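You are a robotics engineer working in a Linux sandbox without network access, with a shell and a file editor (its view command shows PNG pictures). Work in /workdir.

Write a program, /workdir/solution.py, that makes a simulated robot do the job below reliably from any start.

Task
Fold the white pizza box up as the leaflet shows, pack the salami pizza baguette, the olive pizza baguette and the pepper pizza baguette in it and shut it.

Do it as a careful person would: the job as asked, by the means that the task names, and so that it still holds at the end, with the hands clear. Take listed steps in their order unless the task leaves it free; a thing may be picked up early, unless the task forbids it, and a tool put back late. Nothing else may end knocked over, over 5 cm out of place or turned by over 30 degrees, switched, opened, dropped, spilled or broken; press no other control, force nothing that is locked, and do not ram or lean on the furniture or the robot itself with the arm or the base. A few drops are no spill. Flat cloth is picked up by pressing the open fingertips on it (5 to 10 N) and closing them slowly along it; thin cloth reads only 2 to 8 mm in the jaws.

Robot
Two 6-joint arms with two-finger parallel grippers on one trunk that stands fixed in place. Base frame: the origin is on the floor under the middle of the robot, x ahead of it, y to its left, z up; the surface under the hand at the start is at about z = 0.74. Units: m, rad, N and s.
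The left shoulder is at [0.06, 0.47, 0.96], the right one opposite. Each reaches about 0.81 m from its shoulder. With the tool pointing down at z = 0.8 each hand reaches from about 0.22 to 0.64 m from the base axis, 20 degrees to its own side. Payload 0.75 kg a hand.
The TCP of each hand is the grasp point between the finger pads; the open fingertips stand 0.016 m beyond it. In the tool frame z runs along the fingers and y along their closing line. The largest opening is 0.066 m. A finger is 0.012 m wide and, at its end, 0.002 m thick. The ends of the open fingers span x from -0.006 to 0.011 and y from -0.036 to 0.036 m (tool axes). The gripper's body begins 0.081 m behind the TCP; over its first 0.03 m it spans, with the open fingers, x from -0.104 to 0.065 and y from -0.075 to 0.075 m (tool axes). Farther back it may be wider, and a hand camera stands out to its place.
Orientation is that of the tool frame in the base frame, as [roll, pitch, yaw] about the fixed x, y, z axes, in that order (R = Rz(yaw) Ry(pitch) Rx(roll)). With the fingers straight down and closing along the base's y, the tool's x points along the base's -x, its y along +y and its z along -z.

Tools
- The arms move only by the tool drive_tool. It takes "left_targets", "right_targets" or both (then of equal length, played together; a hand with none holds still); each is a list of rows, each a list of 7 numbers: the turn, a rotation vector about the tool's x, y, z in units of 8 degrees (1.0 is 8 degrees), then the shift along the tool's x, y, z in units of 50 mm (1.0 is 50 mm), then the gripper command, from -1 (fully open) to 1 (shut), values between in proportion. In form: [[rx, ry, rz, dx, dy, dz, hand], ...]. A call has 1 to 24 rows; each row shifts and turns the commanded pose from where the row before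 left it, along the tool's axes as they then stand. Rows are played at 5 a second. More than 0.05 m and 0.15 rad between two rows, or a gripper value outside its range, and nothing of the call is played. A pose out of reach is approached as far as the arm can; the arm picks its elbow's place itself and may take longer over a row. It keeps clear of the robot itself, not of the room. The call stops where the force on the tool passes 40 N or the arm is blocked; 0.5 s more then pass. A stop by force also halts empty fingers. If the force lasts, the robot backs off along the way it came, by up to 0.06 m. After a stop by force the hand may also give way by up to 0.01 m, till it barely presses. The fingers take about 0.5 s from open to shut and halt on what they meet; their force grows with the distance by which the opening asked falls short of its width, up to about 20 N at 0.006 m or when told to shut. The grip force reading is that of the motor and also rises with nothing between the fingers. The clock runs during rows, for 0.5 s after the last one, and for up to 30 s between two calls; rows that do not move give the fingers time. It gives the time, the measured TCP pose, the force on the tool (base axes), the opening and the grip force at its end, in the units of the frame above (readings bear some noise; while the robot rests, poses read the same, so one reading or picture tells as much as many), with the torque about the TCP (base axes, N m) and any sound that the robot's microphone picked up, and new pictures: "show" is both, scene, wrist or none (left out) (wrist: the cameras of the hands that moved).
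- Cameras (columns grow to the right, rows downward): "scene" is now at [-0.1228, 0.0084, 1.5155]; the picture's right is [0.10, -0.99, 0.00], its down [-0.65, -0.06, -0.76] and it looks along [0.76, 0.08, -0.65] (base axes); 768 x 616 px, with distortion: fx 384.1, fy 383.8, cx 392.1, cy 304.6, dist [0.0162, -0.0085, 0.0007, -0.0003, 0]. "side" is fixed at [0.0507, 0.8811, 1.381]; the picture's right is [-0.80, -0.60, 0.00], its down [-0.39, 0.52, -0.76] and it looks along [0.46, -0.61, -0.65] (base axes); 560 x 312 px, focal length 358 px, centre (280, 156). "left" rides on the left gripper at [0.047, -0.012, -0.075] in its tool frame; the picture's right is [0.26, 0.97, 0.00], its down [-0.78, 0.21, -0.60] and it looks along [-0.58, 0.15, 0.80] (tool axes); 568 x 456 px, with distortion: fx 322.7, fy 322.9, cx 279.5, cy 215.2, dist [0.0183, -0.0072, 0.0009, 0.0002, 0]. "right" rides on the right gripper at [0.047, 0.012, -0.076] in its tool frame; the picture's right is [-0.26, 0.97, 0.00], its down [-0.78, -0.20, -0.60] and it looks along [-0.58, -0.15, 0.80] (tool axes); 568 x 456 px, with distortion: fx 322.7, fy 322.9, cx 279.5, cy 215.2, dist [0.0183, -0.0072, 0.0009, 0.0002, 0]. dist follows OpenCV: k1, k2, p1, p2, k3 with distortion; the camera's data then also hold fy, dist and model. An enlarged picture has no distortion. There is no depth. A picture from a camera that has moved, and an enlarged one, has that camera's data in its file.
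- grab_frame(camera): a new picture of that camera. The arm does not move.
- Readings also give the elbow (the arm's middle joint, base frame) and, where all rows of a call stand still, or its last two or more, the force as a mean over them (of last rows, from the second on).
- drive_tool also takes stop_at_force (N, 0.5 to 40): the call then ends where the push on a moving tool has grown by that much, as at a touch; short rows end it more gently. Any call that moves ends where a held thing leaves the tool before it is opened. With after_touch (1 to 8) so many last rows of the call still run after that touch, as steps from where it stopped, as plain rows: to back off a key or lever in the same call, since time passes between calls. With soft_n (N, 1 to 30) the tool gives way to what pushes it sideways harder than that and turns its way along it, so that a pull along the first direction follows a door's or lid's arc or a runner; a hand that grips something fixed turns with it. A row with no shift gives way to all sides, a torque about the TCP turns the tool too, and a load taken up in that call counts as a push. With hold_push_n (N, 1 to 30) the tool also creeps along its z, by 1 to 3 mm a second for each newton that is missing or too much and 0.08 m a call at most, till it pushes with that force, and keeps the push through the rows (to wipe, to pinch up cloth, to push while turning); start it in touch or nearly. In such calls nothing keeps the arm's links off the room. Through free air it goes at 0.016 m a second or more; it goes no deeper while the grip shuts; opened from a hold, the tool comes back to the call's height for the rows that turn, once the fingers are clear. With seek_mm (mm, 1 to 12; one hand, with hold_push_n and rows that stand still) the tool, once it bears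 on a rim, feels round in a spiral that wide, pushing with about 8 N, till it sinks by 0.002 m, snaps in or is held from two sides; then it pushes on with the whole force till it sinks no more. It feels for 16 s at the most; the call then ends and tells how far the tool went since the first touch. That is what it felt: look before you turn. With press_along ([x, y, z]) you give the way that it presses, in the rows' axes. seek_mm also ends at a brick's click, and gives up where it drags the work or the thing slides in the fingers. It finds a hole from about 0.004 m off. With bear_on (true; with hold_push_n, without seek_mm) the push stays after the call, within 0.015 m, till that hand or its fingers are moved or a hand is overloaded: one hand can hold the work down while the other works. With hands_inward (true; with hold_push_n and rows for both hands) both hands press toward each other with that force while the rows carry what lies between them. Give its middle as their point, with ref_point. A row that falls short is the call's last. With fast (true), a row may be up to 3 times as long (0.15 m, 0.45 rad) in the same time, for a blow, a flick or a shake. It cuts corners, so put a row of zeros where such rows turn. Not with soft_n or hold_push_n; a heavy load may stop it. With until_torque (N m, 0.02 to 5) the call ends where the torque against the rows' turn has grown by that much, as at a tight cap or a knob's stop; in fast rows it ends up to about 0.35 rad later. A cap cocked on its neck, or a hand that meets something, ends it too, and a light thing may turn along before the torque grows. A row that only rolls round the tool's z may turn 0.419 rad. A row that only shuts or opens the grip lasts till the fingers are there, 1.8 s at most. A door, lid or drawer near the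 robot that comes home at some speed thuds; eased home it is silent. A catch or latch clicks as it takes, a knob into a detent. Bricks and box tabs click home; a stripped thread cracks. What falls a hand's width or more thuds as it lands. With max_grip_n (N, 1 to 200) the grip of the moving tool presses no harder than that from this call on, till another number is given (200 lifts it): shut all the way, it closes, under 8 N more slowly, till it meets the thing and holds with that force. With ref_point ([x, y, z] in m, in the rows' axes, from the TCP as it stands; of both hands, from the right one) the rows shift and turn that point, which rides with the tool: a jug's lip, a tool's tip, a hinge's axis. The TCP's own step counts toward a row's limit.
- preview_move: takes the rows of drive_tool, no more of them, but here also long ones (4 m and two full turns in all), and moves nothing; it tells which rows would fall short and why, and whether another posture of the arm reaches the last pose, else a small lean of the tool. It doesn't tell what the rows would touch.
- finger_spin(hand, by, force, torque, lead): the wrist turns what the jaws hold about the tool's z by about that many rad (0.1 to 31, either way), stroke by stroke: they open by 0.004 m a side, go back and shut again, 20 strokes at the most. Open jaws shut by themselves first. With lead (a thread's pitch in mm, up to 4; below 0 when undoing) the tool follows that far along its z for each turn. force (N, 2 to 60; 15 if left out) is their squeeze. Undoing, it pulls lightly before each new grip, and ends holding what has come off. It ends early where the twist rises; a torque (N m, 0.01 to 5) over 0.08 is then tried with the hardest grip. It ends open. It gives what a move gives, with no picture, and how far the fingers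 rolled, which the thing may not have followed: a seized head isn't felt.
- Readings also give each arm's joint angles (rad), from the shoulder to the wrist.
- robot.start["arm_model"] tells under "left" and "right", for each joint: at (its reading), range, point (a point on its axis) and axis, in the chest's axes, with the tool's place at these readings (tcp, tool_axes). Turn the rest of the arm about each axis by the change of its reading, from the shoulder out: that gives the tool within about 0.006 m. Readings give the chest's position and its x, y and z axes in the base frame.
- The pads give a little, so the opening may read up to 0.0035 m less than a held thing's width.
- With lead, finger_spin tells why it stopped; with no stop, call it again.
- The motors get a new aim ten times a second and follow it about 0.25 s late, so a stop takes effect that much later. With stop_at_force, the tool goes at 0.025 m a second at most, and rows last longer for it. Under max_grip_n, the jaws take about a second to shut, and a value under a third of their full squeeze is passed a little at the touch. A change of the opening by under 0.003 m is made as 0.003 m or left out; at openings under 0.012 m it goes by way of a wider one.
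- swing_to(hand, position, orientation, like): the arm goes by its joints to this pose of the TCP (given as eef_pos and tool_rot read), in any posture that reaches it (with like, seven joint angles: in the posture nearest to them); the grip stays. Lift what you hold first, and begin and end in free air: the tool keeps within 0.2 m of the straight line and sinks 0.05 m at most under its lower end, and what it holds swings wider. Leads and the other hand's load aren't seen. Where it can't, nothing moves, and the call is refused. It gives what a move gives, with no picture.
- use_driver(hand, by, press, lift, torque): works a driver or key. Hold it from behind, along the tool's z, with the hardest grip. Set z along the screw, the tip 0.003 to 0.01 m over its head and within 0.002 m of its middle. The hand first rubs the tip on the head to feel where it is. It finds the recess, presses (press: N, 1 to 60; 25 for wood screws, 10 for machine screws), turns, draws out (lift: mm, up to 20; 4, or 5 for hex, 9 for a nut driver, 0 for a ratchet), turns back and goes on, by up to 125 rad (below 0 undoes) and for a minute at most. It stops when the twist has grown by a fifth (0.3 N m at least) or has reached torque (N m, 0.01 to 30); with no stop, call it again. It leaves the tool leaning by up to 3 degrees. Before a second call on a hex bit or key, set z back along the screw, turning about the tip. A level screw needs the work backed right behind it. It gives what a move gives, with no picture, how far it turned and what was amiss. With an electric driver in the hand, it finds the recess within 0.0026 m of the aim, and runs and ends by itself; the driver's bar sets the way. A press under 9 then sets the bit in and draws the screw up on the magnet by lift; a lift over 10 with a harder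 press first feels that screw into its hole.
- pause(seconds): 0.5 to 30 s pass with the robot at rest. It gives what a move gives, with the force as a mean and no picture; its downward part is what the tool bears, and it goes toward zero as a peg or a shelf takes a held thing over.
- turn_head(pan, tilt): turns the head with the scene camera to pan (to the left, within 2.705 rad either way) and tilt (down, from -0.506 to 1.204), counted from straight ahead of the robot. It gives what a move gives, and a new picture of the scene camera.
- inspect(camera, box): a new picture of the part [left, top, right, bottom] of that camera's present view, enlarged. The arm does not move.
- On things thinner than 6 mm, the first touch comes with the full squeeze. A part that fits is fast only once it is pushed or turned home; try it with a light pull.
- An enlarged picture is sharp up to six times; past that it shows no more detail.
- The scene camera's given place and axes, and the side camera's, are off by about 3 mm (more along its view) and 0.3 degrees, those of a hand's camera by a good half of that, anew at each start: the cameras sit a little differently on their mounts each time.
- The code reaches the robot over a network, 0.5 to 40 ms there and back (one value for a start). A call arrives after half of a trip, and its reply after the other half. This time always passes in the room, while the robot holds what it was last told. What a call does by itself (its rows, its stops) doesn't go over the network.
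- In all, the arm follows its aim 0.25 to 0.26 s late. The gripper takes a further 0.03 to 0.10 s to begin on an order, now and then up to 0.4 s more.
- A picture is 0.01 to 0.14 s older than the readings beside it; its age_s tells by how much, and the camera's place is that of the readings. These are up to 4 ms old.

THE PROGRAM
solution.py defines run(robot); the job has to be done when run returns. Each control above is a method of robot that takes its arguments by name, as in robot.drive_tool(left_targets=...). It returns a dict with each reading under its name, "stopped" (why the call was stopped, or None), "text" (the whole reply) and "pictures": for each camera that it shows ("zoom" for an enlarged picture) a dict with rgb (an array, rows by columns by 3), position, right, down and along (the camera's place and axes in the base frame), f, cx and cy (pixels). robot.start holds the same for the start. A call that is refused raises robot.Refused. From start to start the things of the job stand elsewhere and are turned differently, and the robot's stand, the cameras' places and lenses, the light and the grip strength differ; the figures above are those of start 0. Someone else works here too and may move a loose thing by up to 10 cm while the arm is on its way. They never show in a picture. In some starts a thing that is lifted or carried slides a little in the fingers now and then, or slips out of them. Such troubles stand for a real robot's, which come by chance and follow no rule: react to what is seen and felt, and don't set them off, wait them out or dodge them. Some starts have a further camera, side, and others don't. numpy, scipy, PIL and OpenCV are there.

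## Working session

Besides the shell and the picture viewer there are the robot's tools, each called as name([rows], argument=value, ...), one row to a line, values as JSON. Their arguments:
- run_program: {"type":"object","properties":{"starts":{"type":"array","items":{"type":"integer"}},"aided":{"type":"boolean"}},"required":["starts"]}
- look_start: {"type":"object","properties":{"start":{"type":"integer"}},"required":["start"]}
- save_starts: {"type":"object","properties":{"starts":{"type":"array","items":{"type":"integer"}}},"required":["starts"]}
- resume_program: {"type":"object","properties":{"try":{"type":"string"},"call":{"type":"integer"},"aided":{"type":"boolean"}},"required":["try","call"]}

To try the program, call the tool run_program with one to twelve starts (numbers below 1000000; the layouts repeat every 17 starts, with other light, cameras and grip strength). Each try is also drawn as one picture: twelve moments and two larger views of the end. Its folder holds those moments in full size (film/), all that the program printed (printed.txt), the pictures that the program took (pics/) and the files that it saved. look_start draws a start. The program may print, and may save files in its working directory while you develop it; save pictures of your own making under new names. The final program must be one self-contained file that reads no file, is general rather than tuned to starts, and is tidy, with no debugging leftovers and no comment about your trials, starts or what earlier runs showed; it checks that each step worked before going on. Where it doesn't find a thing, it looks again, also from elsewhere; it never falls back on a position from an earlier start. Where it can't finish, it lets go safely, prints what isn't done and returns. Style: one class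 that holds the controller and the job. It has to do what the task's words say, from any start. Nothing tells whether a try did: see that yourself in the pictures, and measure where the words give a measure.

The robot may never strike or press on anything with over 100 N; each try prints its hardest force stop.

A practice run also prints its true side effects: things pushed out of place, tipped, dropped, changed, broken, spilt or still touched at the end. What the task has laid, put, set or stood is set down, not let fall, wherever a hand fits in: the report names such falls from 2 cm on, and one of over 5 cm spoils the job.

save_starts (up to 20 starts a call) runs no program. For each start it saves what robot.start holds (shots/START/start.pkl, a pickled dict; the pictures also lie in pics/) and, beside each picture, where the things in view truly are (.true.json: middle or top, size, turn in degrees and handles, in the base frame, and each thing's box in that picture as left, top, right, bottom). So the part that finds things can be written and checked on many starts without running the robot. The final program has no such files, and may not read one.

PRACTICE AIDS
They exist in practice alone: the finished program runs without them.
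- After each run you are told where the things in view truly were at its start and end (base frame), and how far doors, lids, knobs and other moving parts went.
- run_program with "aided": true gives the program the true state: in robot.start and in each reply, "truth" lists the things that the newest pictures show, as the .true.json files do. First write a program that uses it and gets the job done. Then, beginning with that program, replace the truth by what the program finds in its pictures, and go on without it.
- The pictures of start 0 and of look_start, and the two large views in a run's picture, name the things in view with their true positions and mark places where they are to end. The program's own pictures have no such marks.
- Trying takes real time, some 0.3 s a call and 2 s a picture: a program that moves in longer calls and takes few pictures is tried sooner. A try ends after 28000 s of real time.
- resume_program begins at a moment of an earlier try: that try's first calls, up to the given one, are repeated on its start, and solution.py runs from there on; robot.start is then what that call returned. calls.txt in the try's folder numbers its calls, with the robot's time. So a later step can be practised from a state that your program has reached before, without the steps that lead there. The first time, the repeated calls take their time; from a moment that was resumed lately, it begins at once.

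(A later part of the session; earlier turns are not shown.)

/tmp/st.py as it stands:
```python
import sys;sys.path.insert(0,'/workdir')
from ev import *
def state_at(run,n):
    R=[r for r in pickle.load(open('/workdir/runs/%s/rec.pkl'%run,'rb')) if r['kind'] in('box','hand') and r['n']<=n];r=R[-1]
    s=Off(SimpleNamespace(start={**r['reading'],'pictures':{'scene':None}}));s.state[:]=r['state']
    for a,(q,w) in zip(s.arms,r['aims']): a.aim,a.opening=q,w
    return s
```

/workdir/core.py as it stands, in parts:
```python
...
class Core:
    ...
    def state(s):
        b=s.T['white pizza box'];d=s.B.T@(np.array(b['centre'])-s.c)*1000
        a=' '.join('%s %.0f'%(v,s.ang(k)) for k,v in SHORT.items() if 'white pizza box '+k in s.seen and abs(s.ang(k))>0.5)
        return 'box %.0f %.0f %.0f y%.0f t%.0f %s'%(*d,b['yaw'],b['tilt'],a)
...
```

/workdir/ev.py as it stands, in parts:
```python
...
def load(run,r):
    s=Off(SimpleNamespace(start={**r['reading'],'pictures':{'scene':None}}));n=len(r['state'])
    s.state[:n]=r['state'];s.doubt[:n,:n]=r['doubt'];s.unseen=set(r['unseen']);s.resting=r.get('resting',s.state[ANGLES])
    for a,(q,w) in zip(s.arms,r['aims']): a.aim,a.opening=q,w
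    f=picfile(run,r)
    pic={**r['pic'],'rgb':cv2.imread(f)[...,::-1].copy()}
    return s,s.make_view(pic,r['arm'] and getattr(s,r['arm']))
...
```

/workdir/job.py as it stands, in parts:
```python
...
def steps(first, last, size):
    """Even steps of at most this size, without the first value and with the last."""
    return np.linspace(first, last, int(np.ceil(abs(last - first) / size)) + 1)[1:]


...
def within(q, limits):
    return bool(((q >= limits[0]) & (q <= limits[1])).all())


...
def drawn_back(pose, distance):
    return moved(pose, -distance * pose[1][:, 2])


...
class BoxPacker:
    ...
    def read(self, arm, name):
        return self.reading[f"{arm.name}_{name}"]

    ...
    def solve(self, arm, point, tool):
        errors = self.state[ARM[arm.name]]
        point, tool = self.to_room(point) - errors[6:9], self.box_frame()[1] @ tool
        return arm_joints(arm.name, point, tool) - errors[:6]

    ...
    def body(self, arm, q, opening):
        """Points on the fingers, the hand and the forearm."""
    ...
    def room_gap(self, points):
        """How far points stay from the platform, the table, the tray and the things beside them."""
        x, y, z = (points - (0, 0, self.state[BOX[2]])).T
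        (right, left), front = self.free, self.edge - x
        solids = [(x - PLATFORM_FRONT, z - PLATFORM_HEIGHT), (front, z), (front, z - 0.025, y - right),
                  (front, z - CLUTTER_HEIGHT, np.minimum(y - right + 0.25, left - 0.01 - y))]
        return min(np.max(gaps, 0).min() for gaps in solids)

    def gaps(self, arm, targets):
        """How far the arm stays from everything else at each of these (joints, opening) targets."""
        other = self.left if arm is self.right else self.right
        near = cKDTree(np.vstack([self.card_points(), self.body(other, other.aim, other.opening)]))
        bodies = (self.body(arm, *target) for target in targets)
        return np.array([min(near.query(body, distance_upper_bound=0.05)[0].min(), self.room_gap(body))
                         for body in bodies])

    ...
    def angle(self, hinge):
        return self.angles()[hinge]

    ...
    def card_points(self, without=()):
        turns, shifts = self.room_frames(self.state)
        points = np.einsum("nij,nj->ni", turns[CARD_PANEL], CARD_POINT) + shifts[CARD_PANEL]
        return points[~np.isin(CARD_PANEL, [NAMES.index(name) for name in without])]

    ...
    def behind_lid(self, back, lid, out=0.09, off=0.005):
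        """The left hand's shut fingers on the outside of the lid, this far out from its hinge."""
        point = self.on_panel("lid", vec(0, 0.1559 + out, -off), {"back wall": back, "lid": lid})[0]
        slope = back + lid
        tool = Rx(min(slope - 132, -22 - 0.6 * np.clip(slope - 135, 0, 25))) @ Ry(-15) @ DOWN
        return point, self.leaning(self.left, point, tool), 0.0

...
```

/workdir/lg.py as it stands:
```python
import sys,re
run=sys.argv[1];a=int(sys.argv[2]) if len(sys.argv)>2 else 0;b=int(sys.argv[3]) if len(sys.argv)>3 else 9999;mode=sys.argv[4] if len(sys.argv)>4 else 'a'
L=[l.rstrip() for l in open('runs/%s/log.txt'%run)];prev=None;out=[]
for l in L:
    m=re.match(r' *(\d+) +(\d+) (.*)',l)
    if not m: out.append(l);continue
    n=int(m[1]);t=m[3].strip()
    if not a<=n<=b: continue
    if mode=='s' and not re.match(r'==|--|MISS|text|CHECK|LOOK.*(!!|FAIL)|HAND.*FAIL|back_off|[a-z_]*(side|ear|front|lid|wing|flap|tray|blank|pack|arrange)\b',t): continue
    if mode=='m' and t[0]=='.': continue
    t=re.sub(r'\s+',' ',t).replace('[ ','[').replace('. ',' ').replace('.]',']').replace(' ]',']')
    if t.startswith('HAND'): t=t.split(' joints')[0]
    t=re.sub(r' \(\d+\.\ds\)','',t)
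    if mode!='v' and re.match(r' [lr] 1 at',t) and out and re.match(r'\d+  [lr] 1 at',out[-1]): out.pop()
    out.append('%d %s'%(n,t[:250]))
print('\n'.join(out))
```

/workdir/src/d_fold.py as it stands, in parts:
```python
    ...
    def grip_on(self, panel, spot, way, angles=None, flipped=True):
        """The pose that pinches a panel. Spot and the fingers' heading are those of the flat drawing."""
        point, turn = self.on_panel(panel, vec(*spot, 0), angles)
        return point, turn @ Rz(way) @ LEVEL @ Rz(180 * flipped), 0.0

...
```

```bash
cd /workdir && grep -h -c '!!' runs/065_start*/log.txt; for s in 17 18 19 20 22 23 24 27 29 31; do echo "--- $s"; grep MISS runs/065_start$s/log.txt | sed 's/  */ /g' | cut -c1-170; done; grep -h '!!' runs/065_start*/log.txt | grep -o '[A-Za-z]* -\?[0-9]*/-\?[0-9]*!!\|BOX!!' | sort | uniq -c | sort -k2 | tr '\n' ';'
```

```text
1
45
5
6
3
6
4
0
4
6
--- 17
 98 180 MISS the left hand doesn't hold the card < check_pinch < crease_side < raise_near_side
 112 208 MISS the left arm doesn't reach < play < play < follow < crease < crease_side < raise_near_side
 125 236 MISS the left arm doesn't reach < play < play < follow < crease < crease_side < raise_near_side
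 141 266 MISS the left hand doesn't hold the card < check_pinch < crease_side < raise_near_side
--- 18
 129 288 MISS the arm was stopped: stopped in row 14 (left hand): the held thing left the tool; the commanded pose is now the measured one < play < play < follow < crease
 415 963 MISS the left arm doesn't reach < play < play < follow < crease < fold_wing
 416 965 MISS the left arm doesn't reach < play < play < follow < back_off < back_off < attempt < attempt < fold_lid_edges
--- 19
 370 843 MISS the left arm doesn't reach < play < play < follow < crease < fold_wing
 398 896 MISS the left arm doesn't reach < play < play < follow < approach < take < fold_wing
 399 899 MISS the left arm doesn't reach < play < play < follow < back_off < back_off < attempt < attempt < fold_lid_edges
--- 20
 366 836 MISS the left arm finds no free way < travel < approach < take < fold_wing
 396 888 MISS the left arm doesn't reach < play < play < follow < crease < fold_wing
 420 932 MISS the left arm finds no free way < travel < approach < take < fold_wing
 450 986 MISS the left arm doesn't reach < play < play < follow < crease < fold_wing
 462 1007 MISS could not fold the far wing in < attempt < attempt < fold_lid_edges
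--- 22
 403 931 MISS the left arm doesn't reach < play < play < follow < crease < fold_wing
 434 991 MISS the left arm doesn't reach < play < play < follow < crease < fold_wing
 435 992 MISS the left arm doesn't reach < play < play < follow < back_off < back_off < attempt < attempt < fold_lid_edges
 460 1040 MISS the left arm finds no free way < travel < approach < take < fold_wing
 491 1096 MISS the left arm doesn't reach < play < play < follow < crease < fold_wing
--- 23
 385 871 MISS the left arm doesn't reach < play < play < follow < crease < fold_wing
 409 916 MISS the left arm finds no free way < travel < approach < take < fold_wing
 441 972 MISS the left arm doesn't reach < play < play < follow < crease < fold_wing
 724 1484 MISS the left arm finds no free way < travel < approach < shut_lid
 751 1524 MISS the left arm finds no free way < travel < approach < shut_lid
--- 24
 133 290 MISS the left hand doesn't hold the card < check_pinch < crease_side < raise_far_side
 387 884 MISS the left arm finds no free way < travel < approach < take < fold_wing
 409 924 MISS the left arm finds no free way < travel < approach < take < fold_wing
 473 1028 MISS the left arm doesn't reach < play < play < follow < crease < fold_wing
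 474 1029 MISS the left arm doesn't reach < play < play < follow < back_off < back_off < attempt < attempt < fold_lid_edges
--- 27
 134 279 MISS the left hand doesn't hold the card < check_pinch < crease_side < raise_far_side
 162 338 MISS the left hand doesn't hold the card < check_pinch < crease_side < raise_far_side
 190 395 MISS the left hand doesn't hold the card < check_pinch < crease_side < raise_far_side
 215 451 MISS the left hand doesn't hold the card < check_pinch < crease_side < raise_far_side
--- 29
 418 940 MISS the left arm doesn't reach < play < play < follow < crease < fold_wing
 450 999 MISS the left arm doesn't reach < play < play < follow < crease < fold_wing
 484 1060 MISS the left arm doesn't reach < play < play < follow < crease < fold_wing
 508 1106 MISS the left arm finds no free way < travel < approach < take < fold_wing
 516 1119 MISS could not fold the far wing in < attempt < attempt < fold_lid_edges
--- 31
 492 1124 MISS the olive baguette is not to be seen < pack
 498 1127 MISS the olive baguette is not to be seen < pack
 504 1137 MISS the olive baguette is not to be seen < pack
     44 BOX!!;      1 FF 101/90!!;      1 FF 97/90!!;      2 FF 98/90!!;      2 FF 99/90!!;      1 FL -22/-13!!;      1 FS 33/44!!;      1 IW 101/93!!;      1 IW 102/93!!;      1 IW 106/98!!;      1 IW 12/42!!;      1 IW 15/36!!;      1 IW 16/32!!;      2 IW 16/35!!;      1 IW 7/19!!;      1 IW 7/32!!;      1 IW 8/33!!;      1 IW 89/100!!;      2 IW 90/100!!;      4 IW 90/99!!;      1 IW 91/99!!;      1 IW 96/89!!;      1 IW 97/89!!;      1 IW 99/90!!;      1 IW 99/91!!;      3 IW 99/92!!;      1 NB 100/90!!;      1 NB 97/90!!;      1 NB 98/90!!;      1 NF 100/90!!;      1 NS 52/43!!;      1 NS 80/88!!;      2 WT 80/87!!;      1 WT 80/88!!;      2 WT 80/89!!;      1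 WT 82/90!!;      1 WT 82/94!!;      1 WT 83/97!!;      1 WT 87/78!!;      1 WT 88/79!!;      1 WT 88/80!!;      1 WT 89/79!!;      2 WT 90/80!!;      1 WT 91/80!!;      1 WT 91/84!!;      1 WT 93/84!!;      2 WT 93/85!!;
```

```bash
cd /workdir && grep -n "shut" sol_chain.py | head; sed -n '/def shut/,/^def [a-r]/p' sol_chain.py | head -80
```

```text
260:    def shut(s):
268:def run(robot): staged(J,robot,['begin','near','hold','tip','far','again','backears','frontears','rise','over','straddle','tuck','rock','take2','lidup','nearwing','farwing','fold','clear','pack','lower','wingsin','shut'])
    def shut(s):
        a=s.L;b=s.R
        b.go((-0.02,-0.092,0.07),step=0.005);b.rep('flap');s.zoom((0,-0.05,0.05),90)
        a.path([s.onlid(90,t,0.17) for t in (78,80,82,84)]);a.rep('pushed')
        b.path([((-0.02,-0.125,0.07),None,0),((-0.02,-0.125,0.04),None,0)]);s.zoom((0,-0.05,0.05),90)
        a.path([s.onlid(90,t,0.17) for t in (86,88,90,92,93)]);a.rep('pushed');s.pause(10);s.zoom((0,-0.05,0.05),90)
        for k in range(3): a.shift(V(0,0,0.015));a.rep('lifted')
        s.pause(10);a.rep('left');s.zoom((0,-0.05,0.05),90)
def run(robot): staged(J,robot,['begin','near','hold','tip','far','again','backears','frontears','rise','over','straddle','tuck','rock','take2','lidup','nearwing','farwing','fold','clear','pack','lower','wingsin','shut'])
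```

```bash
cd /workdir && sed -n '205,260p' sol_chain.py; python3 lg.py 065_start23 700 760 m | cut -c1-200
```

```text
        return True
    def way(s,a,c,u,slot,v=V(0,1,0)):
        for pitch,off,roll in ((0,0,0),(10,0,0),(18,0,3),(25,0,4),(27,0.010,5)):
            g=s.hold_pose(a,c,u,pitch,off,roll),s.hold_pose(a,slot,v,pitch,off,roll)
            if all(s.can(a,*x) for x in g): s.log('way',a.h,pitch,off);return g
    def park(s,a):
        P=V(0.30,0.42,1.06) if a is s.L else V(0.33,-0.3,0.98)
        a.free(s.B.T@(P-s.c),s.B.T@(Q0 if a is s.L else Q1),via=[(np.maximum(a.aimed()[0],V(-9,-9,0.11))+V(0,0,0.01),None,None)],tries=0)
    def move(s,a,g):
        (P,Q),(P2,Q2)=g;up=V(0,0,0.085);dz=V(0,0,0.001 if a is s.R else -0.002)
        a.free(P+V(0,0,0.03),Q,0.066,via=[(P+V(0,0,0.12),Q,0.066)]);a.go(P+dz,step=0.008);a.rep('around')
        a.play(a.still(7,0),max_grip_n=4.5);a.rep('gripped')
        if a.width<0.04 and not DRY: raise Abort('grip')
        a.free(P2+V(0,0,0.03),Q2,via=[(P+up,Q,None),(P2+up,Q2,None)]);a.rep('above')
        a.go(P2+dz-V(0,0,0.001),step=0.006);a.rep('down');w=a.width+0.008
        a.play(a.still(4,w),max_grip_n=200);a.shift(V(0,0,0.085),step=0.015);a.rep('off')
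    def bag(s,n):
        t=s.T[n+' pizza baguette'];c=s.B.T@(np.array(t['centre'])-s.c);c[2]=0.008
        return c,s.B.T@V(cosd(t['yaw']),sind(t['yaw']),0)
    def clear(s):
        s.park(s.L);s.R.shift(V(0,0,0.09));s.park(s.R);s.box()
    def pack(s):
        for n,X in (('salami',0.055),('olive',0),('pepper',-0.054)):
            slot=V(X,0.008,0.007);c,u=s.bag(n)
            g=s.way(s.R,c,u,slot)
            if g: s.move(s.R,g);s.park(s.R)
            else:
                g=s.way(s.L,c,u,slot)
                if not g and X<-0.05: g=s.way(s.R,c,u,V(X,-0.005,0.007),V(0.05,0.999,0));s.move(s.R,g);s.park(s.R);continue
                if not g:
                    c0=V(-0.045,-0.005,0.007);s.move(s.R,s.way(s.R,c,u,c0,V(0.15,0.989,0)));s.park(s.R);c,u=(c0,V(0,1,0)) if DRY else s.bag(n);s.log(c*1000,u);g=s.way(s.L,c,u,slot)
                s.move(s.L,g);s.park(s.L)
            s.box();s.log(n,s.bag(n)[0]*1000,s.bag(n)[1]*100)
        s.zoom((0,0,0.03),150)
    def onlid(s,be,la,r,off=0.005,X=0):
        A=be+la;P=s.chain(be,la,0,X,r-0.2016)+off*V(0,sind(A),-cosd(A))
        return P,upright(s,'left',P,Rx(min(A-42,68-np.clip(A-135,0,25)*0.6)-90)@Ry(-15)@DOWN),0
    def lower(s):
        a=s.L;b=s.R;s.box();be,la=s.ang('back wall'),s.ang('lid')
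        P,Q=s.grasp(0,0.004);b.free(P+V(0,0,0.04),Q,0.024,via=[(P+V(0,-0.03,0.08),Q,0.024)]);b.go(P,step=0.01)
        b.play(b.still(1,0.013)+b.still(3,0));b.rep('pinched')
        P,Q,_=s.onlid(be,la,0.09,0.02);a.free(P,Q,0,via=[((0,0.38,0.28),Rx(-50)@QF,0),((0,0.37,0.16),Q,0),(P+V(0,0.07,0),Q,0)]);a.rep('behind')
        for k0 in (0,0.5):
            a.path([s.onlid(be+(90-be)*k,la+(25-la)*k,0.09) for k in k0+np.arange(1,7)/12]);a.rep('pushed')
        a.path([s.onlid(90,t,0.09) for t in (29,33,37)]);a.rep('pushed');s.zoom((0,0.05,0.08),130)
        b.play(b.still(2,0.024));b.path([(b.aimed()[0]+V(0,-0.04,0.045),None,None),(b.aimed()[0]+V(0,-0.11,0.07),None,None)]);b.rep('off')
        b.free((-0.02,-0.114,0.035),Rx(40)@Q1,0,via=[((-0.02,-0.135,0.08),Rx(40)@Q1,0),((-0.02,-0.13,0.04),None,0)])
    def wingsin(s):
        a=s.L;b=s.R
        for t0 in (37,47):
            a.path([s.onlid(90,t,0.09) for t in (t0+3,t0+7,t0+10)]);a.rep('pushed')
        if s.ang('lid')<46 and not DRY: s.zoom((0,0.0,0.05),110);raise Abort('jam')
        a.path([s.onlid(90,57+k,0.09+0.008*k) for k in range(1,11)]);a.rep('slid')
        b.free((-0.02,-0.125,0.07),via=[((-0.02,-0.125,0.04),None,0)]);s.box()
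        a.path([s.onlid(90,t,0.17) for t in (70,73,75,76)]);a.rep('pushed');s.zoom((0,-0.05,0.05),90)
    def shut(s):
700 FOOD salami [451 104] 92 err [5 -1] -1 | pepper [331 112] 88 err [4 1] -1 | olive [387 112] 88 err [4 -0] 1 | tray [495 -113] 0
701 CHECKPOINT 13 call 701
701 == 13 shut the lid
701 shut_lid
701 -- -1 fold the near wing in
701 -- -1 fold the far wing in
701 -- -1 fold the flap in
701 hold_box [423 170]
701 approach right [-106 -45 28]
704 LOOK ok 0.93 box [381 109] -1.1 err [1.2 0.7] -0.1 |NS 90/90 FS 89/89 NB 91/90 FB 91/? NF 94/90 FF 96/90 FW 87/89 WT 82/88 IW 93/91 BW 38/36 LID 11/? NW 84/? FWi 87/? FL 84/84
705 HAND right FAIL 0.54 tip moved [0 0 0]
707 film true box [380 109] -0.9 NS90 FS89 NB90 NF90 FF90 FW89 WT88 IW91 BW36 FL84
709 film true box [380 109] -0.9 NS90 FS89 NB90 FB90 NF90 FF90 FW89 WT88 IW91 BW36 NW86
711 film true box [380 109] -0.9 NS90 FS89 NB90 FB90 NF90 FF90 FW89 WT88 IW91 BW36 NW86
713 film true box [380 108] -0.8 NS90 FS89 NB90 FB90 NF90 FF90 FW89 WT88 IW91 BW36 NW86
715 film true box [379 108] -1.1 NS90 FS89 NB90 FB90 NF90 FF90 FW89 WT88 IW91 BW36 NW86
715 pinch right
717 film true box [378 105] -3.6 NS91 FS89 NB90 FB90 NF90 FF90 FW89 WT89 IW91 BW36 NW86
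719 film true box [378 105] -3.6 NS91 FS89 NB90 FB90 NF90 FF90 FW89 WT89 IW91 BW36 NW86
719 carry [423 170]
721 film true box [419 169] -0.5 NS91 FS89 NB90 FB90 NF90 FF90 FW89 WT89 IW91 BW36 FL84
723 film true box [420 170] -0.4 NS91 FS89 NB90 FB90 NF90 FF90 FW89 WT89 IW91 BW36 FL84
724 LOOK ok 0.84 box [421 171] -0.6 err [1.4 0.5] -0.2 |NS 91/91 FS 89/89 NB 92/90 FB 91/90 NF 94/90 FF 94/90 FW 87/89 WT 82/89 IW 93/91 BW 38/36 LID 10/? NW 84/? FWi 87/? FL 84/84
724 approach left [0 221 85] [0 277 88]
724 MISS the left arm finds no free way < travel < approach < shut_lid
724 back_off
729 find_box
731 LOOK ok 0.81 box [424 173] -0.4 err [4.2 2.9] -0.4 |NS 92/? FS 93/? NB 97/90!! FB 93/? NF 92/? FF 93/? FW 85/? WT 80/? IW 91/? BW 36/? LID 13/12 NW 81/86 FWi 89/86 FL 85/84
732 LOOK ok 0.80 box [424 171] -0.5 err [3.8 1] -0.5 |NS 88/? FS 92/? NB 93/90 FB 90/? NF 94/? FF 95/? FW 87/? WT 80/? IW 91/? BW 34/? LID 13/12 NW 84/86 FWi 86/86 FL 85/84
732 shut_lid
732 -- -1 fold the near wing in
732 -- -1 fold the far wing in
732 -- -1 fold the flap in
732 hold_box [423 170]
732 approach right [-106 -45 28]
735 LOOK ok 0.81 box [424 171] -0.5 err [3.4 0.4] -0.2 |NS 88/91 FS 91/89 NB 93/90 FB 90/? NF 94/90 FF 95/90 FW 87/89 WT 80/89!! IW 91/90 BW 34/35 LID 13/? NW 84/? FWi 85/? FL 85/84
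736 HAND right FAIL 0.43 tip moved [0 0 0]
738 film true box [420 170] -0.3 NS91 FS89 NB90 NF90 FF90 FW89 WT89 IW90 BW35 FL84
740 film true box [420 170] -0.3 NS91 FS89 NB90 FB90 NF90 FF90 FW89 WT89 IW90 BW35 FL84
742 film true box [420 170] -0.3 NS91 FS89 NB90 FB90 NF90 FF90 FW89 WT89 IW90 BW35 FL84
744 film true box [420 170] -0.3 NS91 FS89 NB90 FB90 NF90 FF90 FW89 WT89 IW90 BW35 FL84
746 film true box [420 170] -0.3 NS91 FS89 NB90 FB90 NF90 FF90 FW89 WT89 IW90 BW35 FL84
746 pinch right
748 film true box [421 170] -0.5 NS91 FS89 NB90 FB90 NF90 FF90 FW89 WT89 IW90 BW35 FL84
750 film true box [421 171] -0.5 NS90 FS89 NB90 FB90 NF90 FF90 FW90 WT89 IW90 BW35 FL84
751 LOOK ok 0.84 box [423 172] -0.8 err [1.6 0.6] -0.3 |NS 90/90 FS 89/89 NB 92/90 FB 91/90 NF 94/90 FF 95/90 FW 86/90 WT 89/89 IW 91/90 BW 37/35 LID 11/? NW 84/? FWi 86/? FL 84/84
751 approach left [0 221 84] [0 278 87]
751 MISS the left arm finds no free way < travel < approach < shut_lid
751 back_off
752 film true box [421 171] -0.5 NS90 FS89 NB90 FB90 NF90 FF90 FW90 WT89 IW90 BW35 FL84
```

```bash
cd /workdir && ls runs/065_start23/pics | tail -8; ls runs/065_start23/ | head -30; ls runs | tr '\n' ' ' | tail -c 900
```

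```text
806_zoom.json
806_zoom.png
808_zoom.json
808_zoom.png
809_zoom.json
809_zoom.png
810_zoom.json
810_zoom.png
calls.txt
ck_1224.5_0.3112_0.1274.pkl
ck_1238.2_0.3119_-0.6067.pkl
ck_1345.7_0.3113_-0.6023.pkl
ck_1389.1_0.3112_-0.6024.pkl
ck_1433.2_0.3115_-0.6046.pkl
ck_1462.2_0.3116_-0.6038.pkl
ck_246.3_0.3123_-0.6020.pkl
ck_366.6_0.3100_-0.6049.pkl
ck_367.6_0.3098_-0.6049.pkl
ck_596.7_0.3105_-0.6044.pkl
ck_700.0_0.3107_-0.6034.pkl
ck_76.2_0.3092_-0.6024.pkl
ck_782.8_0.3112_0.1203.pkl
film
film.png
log.txt
pics
printed.txt
rec.pkl
solution.py
 009_start2 010_start2 011_start2 012_start2 013_start2 014_start2 015_start2 016_start2 017_start2 018_start2 019_start2 020_start2 021_start2 022_start2 023_start2 024_start2 025_start2 026_start2 027_start2 028_start2 029_start2 030_start2 031_start2 032_start2 033_start2 034_start2 035_start2 036_start2 037_start2 038_start2 039_start2 040_start2 041_start2 042_start2 043_start2 044_start2 045_start2 046_start2 047_start2 048_start2 049_start2 050_start2 051_start2 052_start2 053_start2 054_start2 055_start2 056_start2 057_start2 058_start2 059_start2 060_start2 061_start1 061_start10 061_start12 061_start14 061_start20 061_start21 061_start6 061_start7 062_start10 062_start12 062_start2 062_start7 063_start10 063_start12 063_start2 063_start6 063_start7 064_start2 065_start17 065_start18 065_start19 065_start20 065_start22 065_start23 065_start24 065_start27 065_start29 065_start31 
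```

View /workdir/runs/065_start23/pics/810_zoom.png

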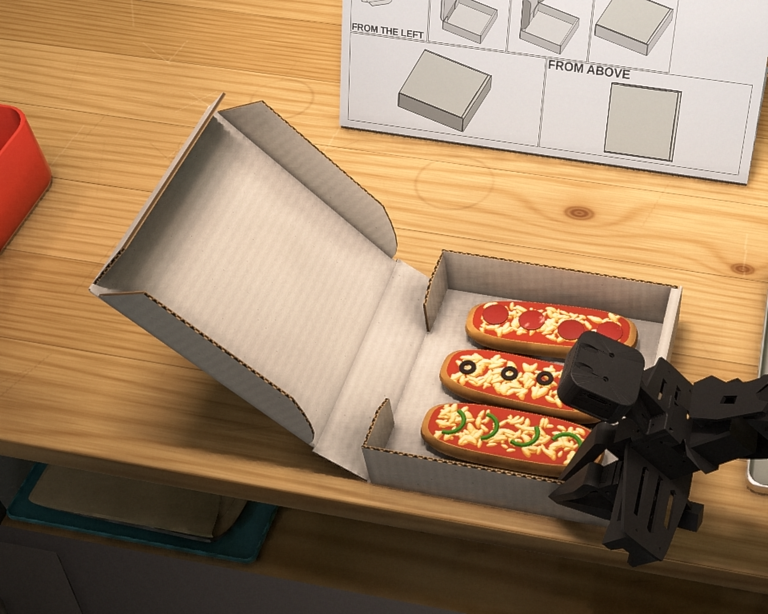

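```bash
cd /workdir && cat > /tmp/t1.py <<'E'
from st import *
np.set_printoptions(precision=0,suppress=True,linewidth=190)
import re
def prep(run,n):
    s=state_at(run,n)
    L=open('/workdir/runs/%s/log.txt'%run).read()
    m=re.search(r'TABLE edge (\S+) free \[(\S+), (\S+)\]',L);s.edge=float(m[1]);s.free=float(m[2]),float(m[3])
    R=[r for r in pickle.load(open('/workdir/runs/%s/rec.pkl'%run,'rb')) if r['kind']=='food' and r['n']<=n]
    s.free=R[-1]['args'][0]
    return s
def why(s,a,q,w):
    b=s.body(a,q,w);o=s.left if a is s.right else s.right
    return 'q %s card %.0f other %.0f room %.0f inrange %s'%(np.degrees(q),cKDTree(s.card_points()).query(b)[0].min()*1000,cKDTree(s.body(o,o.aim,o.opening)).query(b)[0].min()*1000,s.room_gap(b)*1000,within(q,JOINT_RANGE))
if __name__=='__main__':
    s=prep('065_start23',724);print(s.edge,s.free,s.state[BOX]*1000)
    for out,off in((0.09,0.02),(0.13,0.06)):
        p=s.behind_lid(38,10,out,off);print(p[0]*1000,p[1][:,2]*100,why(s,s.left,s.solve(s.left,*p[:2]),0))
    for run,n in (('065_start20',366),('065_start20',420),('065_start22',460),('065_start23',409),('065_start24',387),('065_start24',409),('065_start29',508)):
        s=prep(run,n);a=s.angle('far wing')
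        p=s.grip_on('far wing',(0.1255,0.3215),-90-np.clip(12+a/5,12,28),{'far wing':a});h=drawn_back(p,0.055)
        print(run,n,'box',s.state[BOX]*1000,np.array([s.angle(k) for k in('back wall','lid','far wing','flap')]),s.edge,np.round(s.free,2).tolist())
        print('   ',why(s,s.left,s.solve(s.left,*h[:2]),0.04));print('   ',why(s,s.left,s.solve(s.left,*p[:2]),0.04))
E
cd /tmp && python3 t1.py
```

```text
0.298 (np.float64(-0.013230366253754317), np.float64(0.697769633746243)) [423. 170. 740.   0.]
[  0. 221.  85.] [ 26. -96. -10.] q [-21.  44. 119.  79.  88. -74.] card 17 other 282 room 20 inrange True
[  0. 277.  88.] [ 26. -96. -10.] q [-29.  45. 114.  71.  92. -70.] card 57 other 336 room 1 inrange True
065_start20 366 box [414. 181. 740. -59.] [ 39.  11.   1. -11.] 0.294 [-0.06, 0.65]
    q [-14.  54.  33.  44. 114. -11.] card 39 other 383 room 102 inrange True
    q [-11.  48.  53.  42. 101. -17.] card 19 other 345 room 84 inrange True
065_start20 420 box [417. 166. 740. -32.] [ 32.  16.   2. -12.] 0.294 [-0.06, 0.65]
    q [-15.  52.  40.  45. 110. -15.] card 39 other 392 room 85 inrange True
    q [-12.  48.  56.  44.  99. -19.] card 20 other 354 room 76 inrange True
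065_start22 460 box [419. 173. 740. -38.] [ 35.  13.   1. -14.] 0.294 [-0.02, 0.7]
    q [-13.  55.  34.  38. 115. -13.] card 39 other 392 room 100 inrange True
    q [-10.  50.  52.  37. 103. -19.] card 21 other 354 room 120 inrange True
065_start23 409 box [419. 177. 740. -18.] [ 36.  14.   1. -15.] 0.298 [-0.01, 0.7]
    q [-12.  50.  41.  33. 112. -12.] card 39 other 385 room 106 inrange True
    q [ -9.  46.  56.  33. 101. -16.] card 21 other 348 room 118 inrange True
065_start24 387 box [440. 184. 740. -14.] [ 41.   7.   3. -13.] 0.348 [0.05, 0.74]
    q [-14.  59.  24.  40. 116. -13.] card 39 other 387 room 124 inrange True
    q [-11.  51.  48.  37. 102. -20.] card 20 other 348 room 141 inrange True
065_start24 409 box [438. 173. 740.   0.] [ 36.  11.   2. -13.] 0.348 [0.05, 0.74]
    q [-14.  54.  36.  39. 111. -16.] card 39 other 392 room 120 inrange True
    q [-11.  49.  53.  38.  99. -21.] card 20 other 353 room 135 inrange True
065_start29 508 box [417. 165. 740. -28.] [ 31.  16.   3. -11.] 0.296 [-0.19, 0.5]
    q [-13.  48.  47.  38. 105. -21.] card 39 other 392 room 52 inrange True
    q [-10.  45.  61.  37.  95. -25.] card 20 other 354 room 30 inrange True
```

```bash
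cd /tmp && cat > t2.py <<'E'
from t1 import *
for run,n in (('065_start20',366),('065_start20',420),('065_start22',460),('065_start23',409),('065_start24',387),('065_start24',409),('065_start29',508)):
    s=prep(run,n);a=s.angle('far wing');arm=s.left
    p=s.grip_on('far wing',(0.1255,0.3215),-90-np.clip(12+a/5,12,28),{'far wing':a});h=drawn_back(p,0.055);goal=s.solve(arm,*h[:2])
    print(run,n,np.degrees(arm.aim),arm.opening,'->',np.degrees(goal),'hands',h[0]*1000)
    routes=[[goal]]
    for lift in np.radians([6, 14, 26, 40]):
        up = vec(0, -lift, 0, 0, 0, 0)
        routes += [[arm.aim + up, goal + up, goal]]
    for route in routes:
        joints = [a + share * (b - a) for a, b in zip([arm.aim] + route, route) for share in steps(0, 1, 1 / max(1, np.linalg.norm((b - a) / JOINT_STRIDE)))]
        print('   ',all(within(q, JOINT_RANGE) for q in joints),s.gaps(arm,[(q,0.04) for q in joints])*1000)
    break
E
python3 t2.py; cd /workdir; python3 lg.py 065_start20 355 372 a | cut -c1-220
```

```text
065_start20 366 [-28. -14. 104.   0.  90.   0.] 0.03 -> [-14.  54.  33.  44. 114. -11.] hands [137. 284. 202.]
    True [190. 190. 190. 189. 186. 182. 178. 174. 169. 163. 157. 151. 144. 137. 129.  50.  44.  39.  36.  36.  40.  39.]
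    True [203. 217. 220. 222. 223. 223. 222. 220. 218. 214. 210. 206. 201. 196. 190. 184. 177. 170. 162. 154. 146. 143. 145. 141.  45.  39.]
    True [206. 222. 238. 253. 257. 261. 264. 267. 267. 267. 266. 265. 263. 260. 257. 254. 249. 245. 239. 234. 227. 220. 213. 205. 197. 189. 163. 150.  46.  39.]
    True [207. 224. 241. 257. 272. 287. 301. 308. 314. 320. 325. 328. 331. 333. 334. 335. 335. 334. 333. 332. 329. 326. 323. 318. 314. 308. 302. 296. 289. 258. 227. 196. 164. 154.  46.  39.]
    True [208. 226. 244. 262. 278. 294. 309. 322. 335. 322. 333. 343. 353. 360. 355. 351. 356. 361. 366. 369. 372. 374. 376. 376. 375. 374. 372. 369. 365. 360. 354. 347. 338. 327. 304. 272. 239.
 206. 172. 154.  47.  39.]
358  l 14 at [-98.6 227.9 179.7] off [0.8 0.5 1.6] 0.2° w 1.9/0 F [10 1 2]
358 let_go left 0.024 0.075
359  l 3 at [-99.4 227.6 179.4] off [-0 0.2 1.3] 0.3° w 23.7/24 F [9 -0 1] max_grip_n
360  l 4 at [-96.9 240 252.8] off [-0.5 -0.3 0.8] 0.2° w 23.7/24 F [-0 -1 -5]
361  l 18 at [-136.5 427.4 313.7] off [-0.7 -0 1.9] 0.2° w 29.8/30 F [-6 -4 -7]
364 LOOK ok 0.84 box [414 181] -3.4 err [-2.9 2.3] -0.2 |NS 90/90 FS 89/89 NB 90/90 FB 90/90 NF 90/90 FF 96/90 FW 87/89 WT 88/90 IW 92/89 BW 39/39 LID 11/? NW 85/? FL -11/-13
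364 -- -1 fold the far wing in
364 fold_wing far
364 -- -1 raise the lid
364 hold_box [410 170]
365  r 1 at [-106.2 -43 32.4] off [0.3 2 7.4] 1.2° w 1.9/0 F [-4 -13 15]
366 LOOK ok 0.84 box [416 183] -5.1 err [-2.9 2.6] -0.2 |NS 90/90 FS 89/89 NB 90/90 FB 90/90 NF 90/90 FF 96/90 FW 87/89 WT 88/90 IW 92/89 BW 39/39 LID 11/? NW 85/? FL -12/-13
366 approach left [125 251 160]
366 MISS the left arm finds no free way < travel < approach < take < fold_wing
366 back_off
367  r 3 at [-111 -44.7 33.4] off [-4.2 3 1] 0.8° w 16.8/17 F [-5 -10 4] max_grip_n
368  r 6 at [-112.3 -97.3 68.8] off [-6.5 2.4 -10.5] 1.4° w 16.8/17 F [5 10 -6]
371  r 36 at [-44.2 -793.9 313.6] off [-2.8 0.2 1.5] 0.2° w 29.0/30 F [0 -0 5]
371 find_box
```

```bash
cd /workdir; python3 lg.py 065_start27 30 165 a | cut -c1-150 | grep -v "HAND\|CHECK" | sed 's/ F \[.*//' | head -120
```

```text
31  l 1 at [-21.1 84.7 65.9] off [-1.1 -0.3 -0.1] 0.5° w 60.0/60
32  l 5 at [-19.3 84.8 11.7] off [0.7 -0.2 0.7] 0.5° w 60.0/60
32 drag left [-32 -0 0] 8
32 press_down left 8
33  l 10 at [-18.7 85.1 1.8] off [1.3 0.1 -9.2] 0.3° w 60.0/60
34  l 5 at [-42.2 84.7 2.1] off [10.1 2.7 -8.9] 1.4° w 60.1/60
35  l 2 at [-49.7 83.1 1.9] off [11.5 3.7 -9.1] 1.7° w 60.0/60
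37  l 3 at [-48.2 82.9 61.2] off [1.5 0.1 -0.6] 0.2° w 60.0/60
38  l 14 at [-148.8 271.7 309.4] off [0.4 0.2 0.5] 0.1° w 60.0/60
39 LOOK ok 0.98 box [442 330] -4.3 err [3.2 -0.5] 0.4 |
39 approach left [-130 -75 1] [-130 -75 66]
40  l 22 at [-128.2 -74.8 67.3] off [2.1 0.2 1] 0.3° w 60.0/60
41 LOOK ok 1.00 box [442 330] -4.3 err [3 -0.5] 0.3 |
43  l 1 at [-129.1 -75.9 66.5] off [1.1 -0.9 0.3] 0.4° w 60.0/60
44  l 6 at [-129.5 -75.5 1.8] off [0.8 -0.5 0.5] 0.2° w 60.0/60
44 press_down left 6
45  l 10 at [-129.3 -75.5 -4.2] off [0.9 -0.5 -5.5] 0.4° w 60.4/60
46  l 6 at [-125.8 -75.8 -3.7] off [0.6 -0.8 -5.8] 0.6° w 52.8/44
47  l 15 at [-120.7 -75.9 19] off [-0.7 -0.9 -7.3] 1.0° w 44.1/44
48  l 4 at [-125.4 -76.5 18.4] off [-0.8 -1.5 -11.6] 0.4° w 66.0/66
50  l 5 at [-127.4 -75.6 66.9] off [0 -0.6 -1.1] 0.3° w 66.0/66
51  l 21 at [-153.4 269.7 311.2] off [1.5 -0.6 1.3] 0.3° w 66.0/66
52 LOOK ok 0.99 box [452 330] -3.4 err [2.8 -0.4] 0.2 |NS 25/26
52 start_near_side
52 -- -1 bring the blank to the table's edge
52 drag_blank
52 approach left [-20 85 11]
53  l 14 at [-18.7 84.8 67.5] off [1.3 -0.2 1.5] 0.3° w 60.0/60
54 LOOK ok 0.99 box [452 330] -3.4 err [2.8 -0.3] 0.1 |NS 25/26
56  l 1 at [-19.1 84.7 67] off [0.9 -0.3 1] 0.2° w 60.0/60
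57  l 5 at [-19.7 82.9 11.7] off [0.3 -2.1 0.7] 0.3° w 60.0/60
58  l 1 at [-20.1 83.8 10.4] off [-0.1 -1.2 -0.6] 0.4° w 60.0/60
58 drag left [-17 -0 0] 8
58 press_down left 8
59  l 10 at [-19.7 84.9 1.8] off [0.3 -0.1 -9.2] 0.5° w 60.0/60
60  l 3 at [-28.2 84.8 2] off [8.5 1.2 -9] 1.4° w 60.0/60
61  l 2 at [-34.3 84.2 2.2] off [10.5 1.9 -8.8] 1.9° w 60.0/60
62  l 1 at [-35.2 84 2.2] off [11.7 2.4 -8.8] 2.1° w 60.0/60
64  l 3 at [-33.3 84 61.7] off [1.8 0.3 -0.5] 0.1° w 60.0/60
65  l 14 at [-142.2 273.6 310.7] off [1 -0.4 0.7] 0.2° w 60.0/60
66 LOOK ok 0.98 box [437 330] -3.3 err [3 -0.1] -0.0 |NS 25/26
66 approach left [-130 -75 1] [-130 -75 66]
67  l 22 at [-129.2 -74.1 68.2] off [1 0.9 2] 0.3° w 60.0/60
68 LOOK ok 0.99 box [437 330] -3.2 err [3 -0] -0.0 |NS 25/26
70  l 1 at [-129.5 -74.8 67.4] off [0.8 0.2 1.1] 0.3° w 60.0/60
71  l 6 at [-129.4 -74.6 2.4] off [0.9 0.4 1.1] 0.2° w 60.0/60
72  l 1 at [-129.2 -74.5 1.5] off [1 0.5 0.2] 0.2° w 60.0/60
72 press_down left 6
73  l 10 at [-129.5 -74.5 -4.9] off [0.7 0.5 -6.2] 0.2° w 60.7/60
74  l 8 at [-121.4 -75.3 -2.6] off [0.6 -0.3 -5.8] 0.4° w 40.3/35
75  l 15 at [-115 -76.1 15] off [0.5 -1.1 -7] 1.5° w 35.0/35
76  l 4 at [-120 -75.4 17.7] off [-1.1 -0.4 -9.4] 0.3° w 65.5/66
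78  l 5 at [-121 -75.7 66.4] off [0.1 -0.7 -1.6] 0.4° w 66.0/66
79  l 21 at [-143.3 272.8 310.4] off [1.2 -0.7 0.5] 0.4° w 66.0/66
80 LOOK ok 0.99 box [447 330] -2.7 err [2.8 -0.1] 0.1 |NS 42/42
80 crease_side near
80 approach left [-126 -75 12]
81  l 21 at [-125.4 -74.9 69.1] off [1 0.1 1.7] 0.4° w 51.0/50
82 LOOK ok 0.98 box [447 330] -2.7 err [2.7 -0.2] 0.1 |NS 42/42
84  l 1 at [-127.2 -75.4 67.5] off [-0.8 -0.4 0] 0.1° w 51.0/50
85  l 5 at [-125.9 -76 13.5] off [0.5 -1 1] 0.4° w 51.0/50
88  l 1 at [-125.4 -75.6 11] off [1.1 -0.6 -1.4] 0.3° w 51.0/50
89  l 15 at [-103.5 -77.5 30] off [1.5 -2.5 1] 0.1° w 6.0/0
89 crease left 90 144 86 30
90  l 14 at [-80.3 -75.7 21.9] off [3.9 -0.7 2.2] 1.0° w 6.5/0
94  l 15 at [-108.5 -75.2 28] off [-0.1 -0.2 -2.9] 0.6° w 1.9/0
94 carry [402 330]
95  l 6 at [-148.9 -82.7 29.4] off [1.1 -0.1 -1.6] 0.3° w 1.9/0
95 let_go left
96  l 3 at [-107.8 -75.3 29.5] off [0.6 -0.3 -1.5] 0.3° w 25.9/26
97  l 3 at [-112.4 -76.1 89.3] off [0.2 -1.1 -1.5] 0.2° w 25.9/26
98  l 21 at [-93.5 281.5 310.5] off [0.3 -0.4 0.5] 0.5° w 28.9/30
99 LOOK ok 0.97 box [403 329] -0.2 err [2.7 0.2] 0.1 |NS 78/78
100 == 2 raise the far side wall
100 start_far_side
100 approach right [-109 -128 19]
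102  r 40 at [-114.9 -168 54.8] off [0 3.3 2.2] 0.3° w 40.9/40
103 LOOK ok 0.97 box [403 329] -0.2 err [2.7 0.1] 0.1 |NS 78/78
105  r 1 at [-115 -169.3 52.5] off [-0.2 2.1 -0.2] 0.3° w 40.9/40
106  r 5 at [-109.8 -127.9 17.4] off [-0.4 0.1 -1.9] 0.3° w 40.9/40
109  r 1 at [-109.8 -128.3 17.6] off [-0.4 -0.3 -1.7] 0.1° w 40.9/40
109 pinch right
110  r 5 at [-109.5 -128.9 17.7] off [-0.1 -0.9 -1.5] 0.3° w 1.9/0
110 approach left [118 40 11]
111  l 17 at [120.3 39.4 67] off [2.3 -0.6 1] 0.6° w 0.0/0
112 LOOK ok 0.97 box [403 329] -0.2 err [3.3 0] 0.0 |NS 81/80
114  l 1 at [121.4 37.9 66.3] off [3.4 -2.1 0.3] 0.4° w 0.0/0
115  l 5 at [118.7 37.9 9.8] off [0.7 -2.1 -1.2] 0.3° w 0.0/0
118  l 1 at [118.1 40.2 8.9] off [0.1 0.2 -2.1] 0.2° w 0.0/0
118 press_down left 12
119  l 10 at [127.6 36.6 1.6] off [9.6 -3.4 -9.4] 2.9° w 0.0/0
121  r 31 at [-80.6 -130.6 110.2] off [3.1 -2.6 -6] 0.7° w 1.9/0
123  l 3 at [151 37.1 61] off [1 -0.1 -0.6] 0.1° w 0.0/0
124  r 11 at [-108.8 -128.4 17.5] off [0.6 -0.4 -1.8] 0.2° w 1.9/0
125  l 18 at [-96.1 281.9 310.7] off [-0.5 -0.2 0.6] 0.1° w 31.0/30
126 LOOK ok 0.96 box [405 330] -0.9 err [3.4 0.2] -0.1 |NS 80/80 FS 14/15
126 crease_side far
126 approach left [138 -75 3]
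127  l 23 at [138.6 -75.7 59.2] off [1 -0.7 0.7] 0.3° w 49.0/50
128 LOOK ok 0.98 box [405 330] -1.0 err [3.6 0.1] -0.0 |NS 80/80 FS 14/15
130  l 1 at [139.4 -77.3 59.1] off [1.9 -2.3 0.6] 0.3° w 49.0/50
131  l 5 at [137.6 -76.7 3.7] off [0 -1.7 0.2] 0.3° w 49.1/50
133  l 1 at [137.1 -75.9 3.4] off [-0.5 -0.9 -0.1] 0.1° w 49.0/50
134  l 15 at [103.7 -73.8 35.6] off [-1.3 1.2 -5.4] 0.5° w 0.0/0
134 MISS the left hand doesn't hold the card < check_pinch < crease_side < raise_far_side
134 back_off
135  l 3 at [108.1 -76 49.6] off [4.5 -2.3 14] 1.5° w 15.0/15
136  l 6 at [109.9 -76.2 129.9] off [5.8 -2.1 24.3] 2.8° w 15.0/15
137  r 3 at [-110.1 -126.7 20.4] off [3 0.7 3] 0.2° w 16.9/17
138  r 6 at [-114.5 -179.6 69.8] off [4.7 3.2 9.9] 1.2° w 16.9/17
140  l 20 at [-103.3 279.8 310.4] off [-1.8 -0.1 0.3] 0.3° w 31.0/30
143  r 36 at [-72.7 -929.2 310] off [-0.1 0.5 0.3] 0.4° w 28.9/30
143 find_box
145 LOOK ok 0.93 box [400 334] 0.2 err [4 0.3] 0.0 |NS 76/78 FS 12/?
146 LOOK ok 0.97 box [399 333] 0.1 err [3 -0.2] -0.0 |NS 78/78 FS 13/?
146 start_far_side
146 approach right [-109 -128 19]
148  r 40 at [-114.1 -169.7 52.3] off [0.8 1.7 -0.4] 0.6° w 40.9/40
149 LOOK ok 0.97 box [399 333] 0.1 err [3.2 -0.1] 0.1 |NS 78/78 FS 13/14
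151  r 1 at [-115.4 -171.2 49.6] off [-0.5 0.1 -3.1] 0.4° w 40.9/40
```

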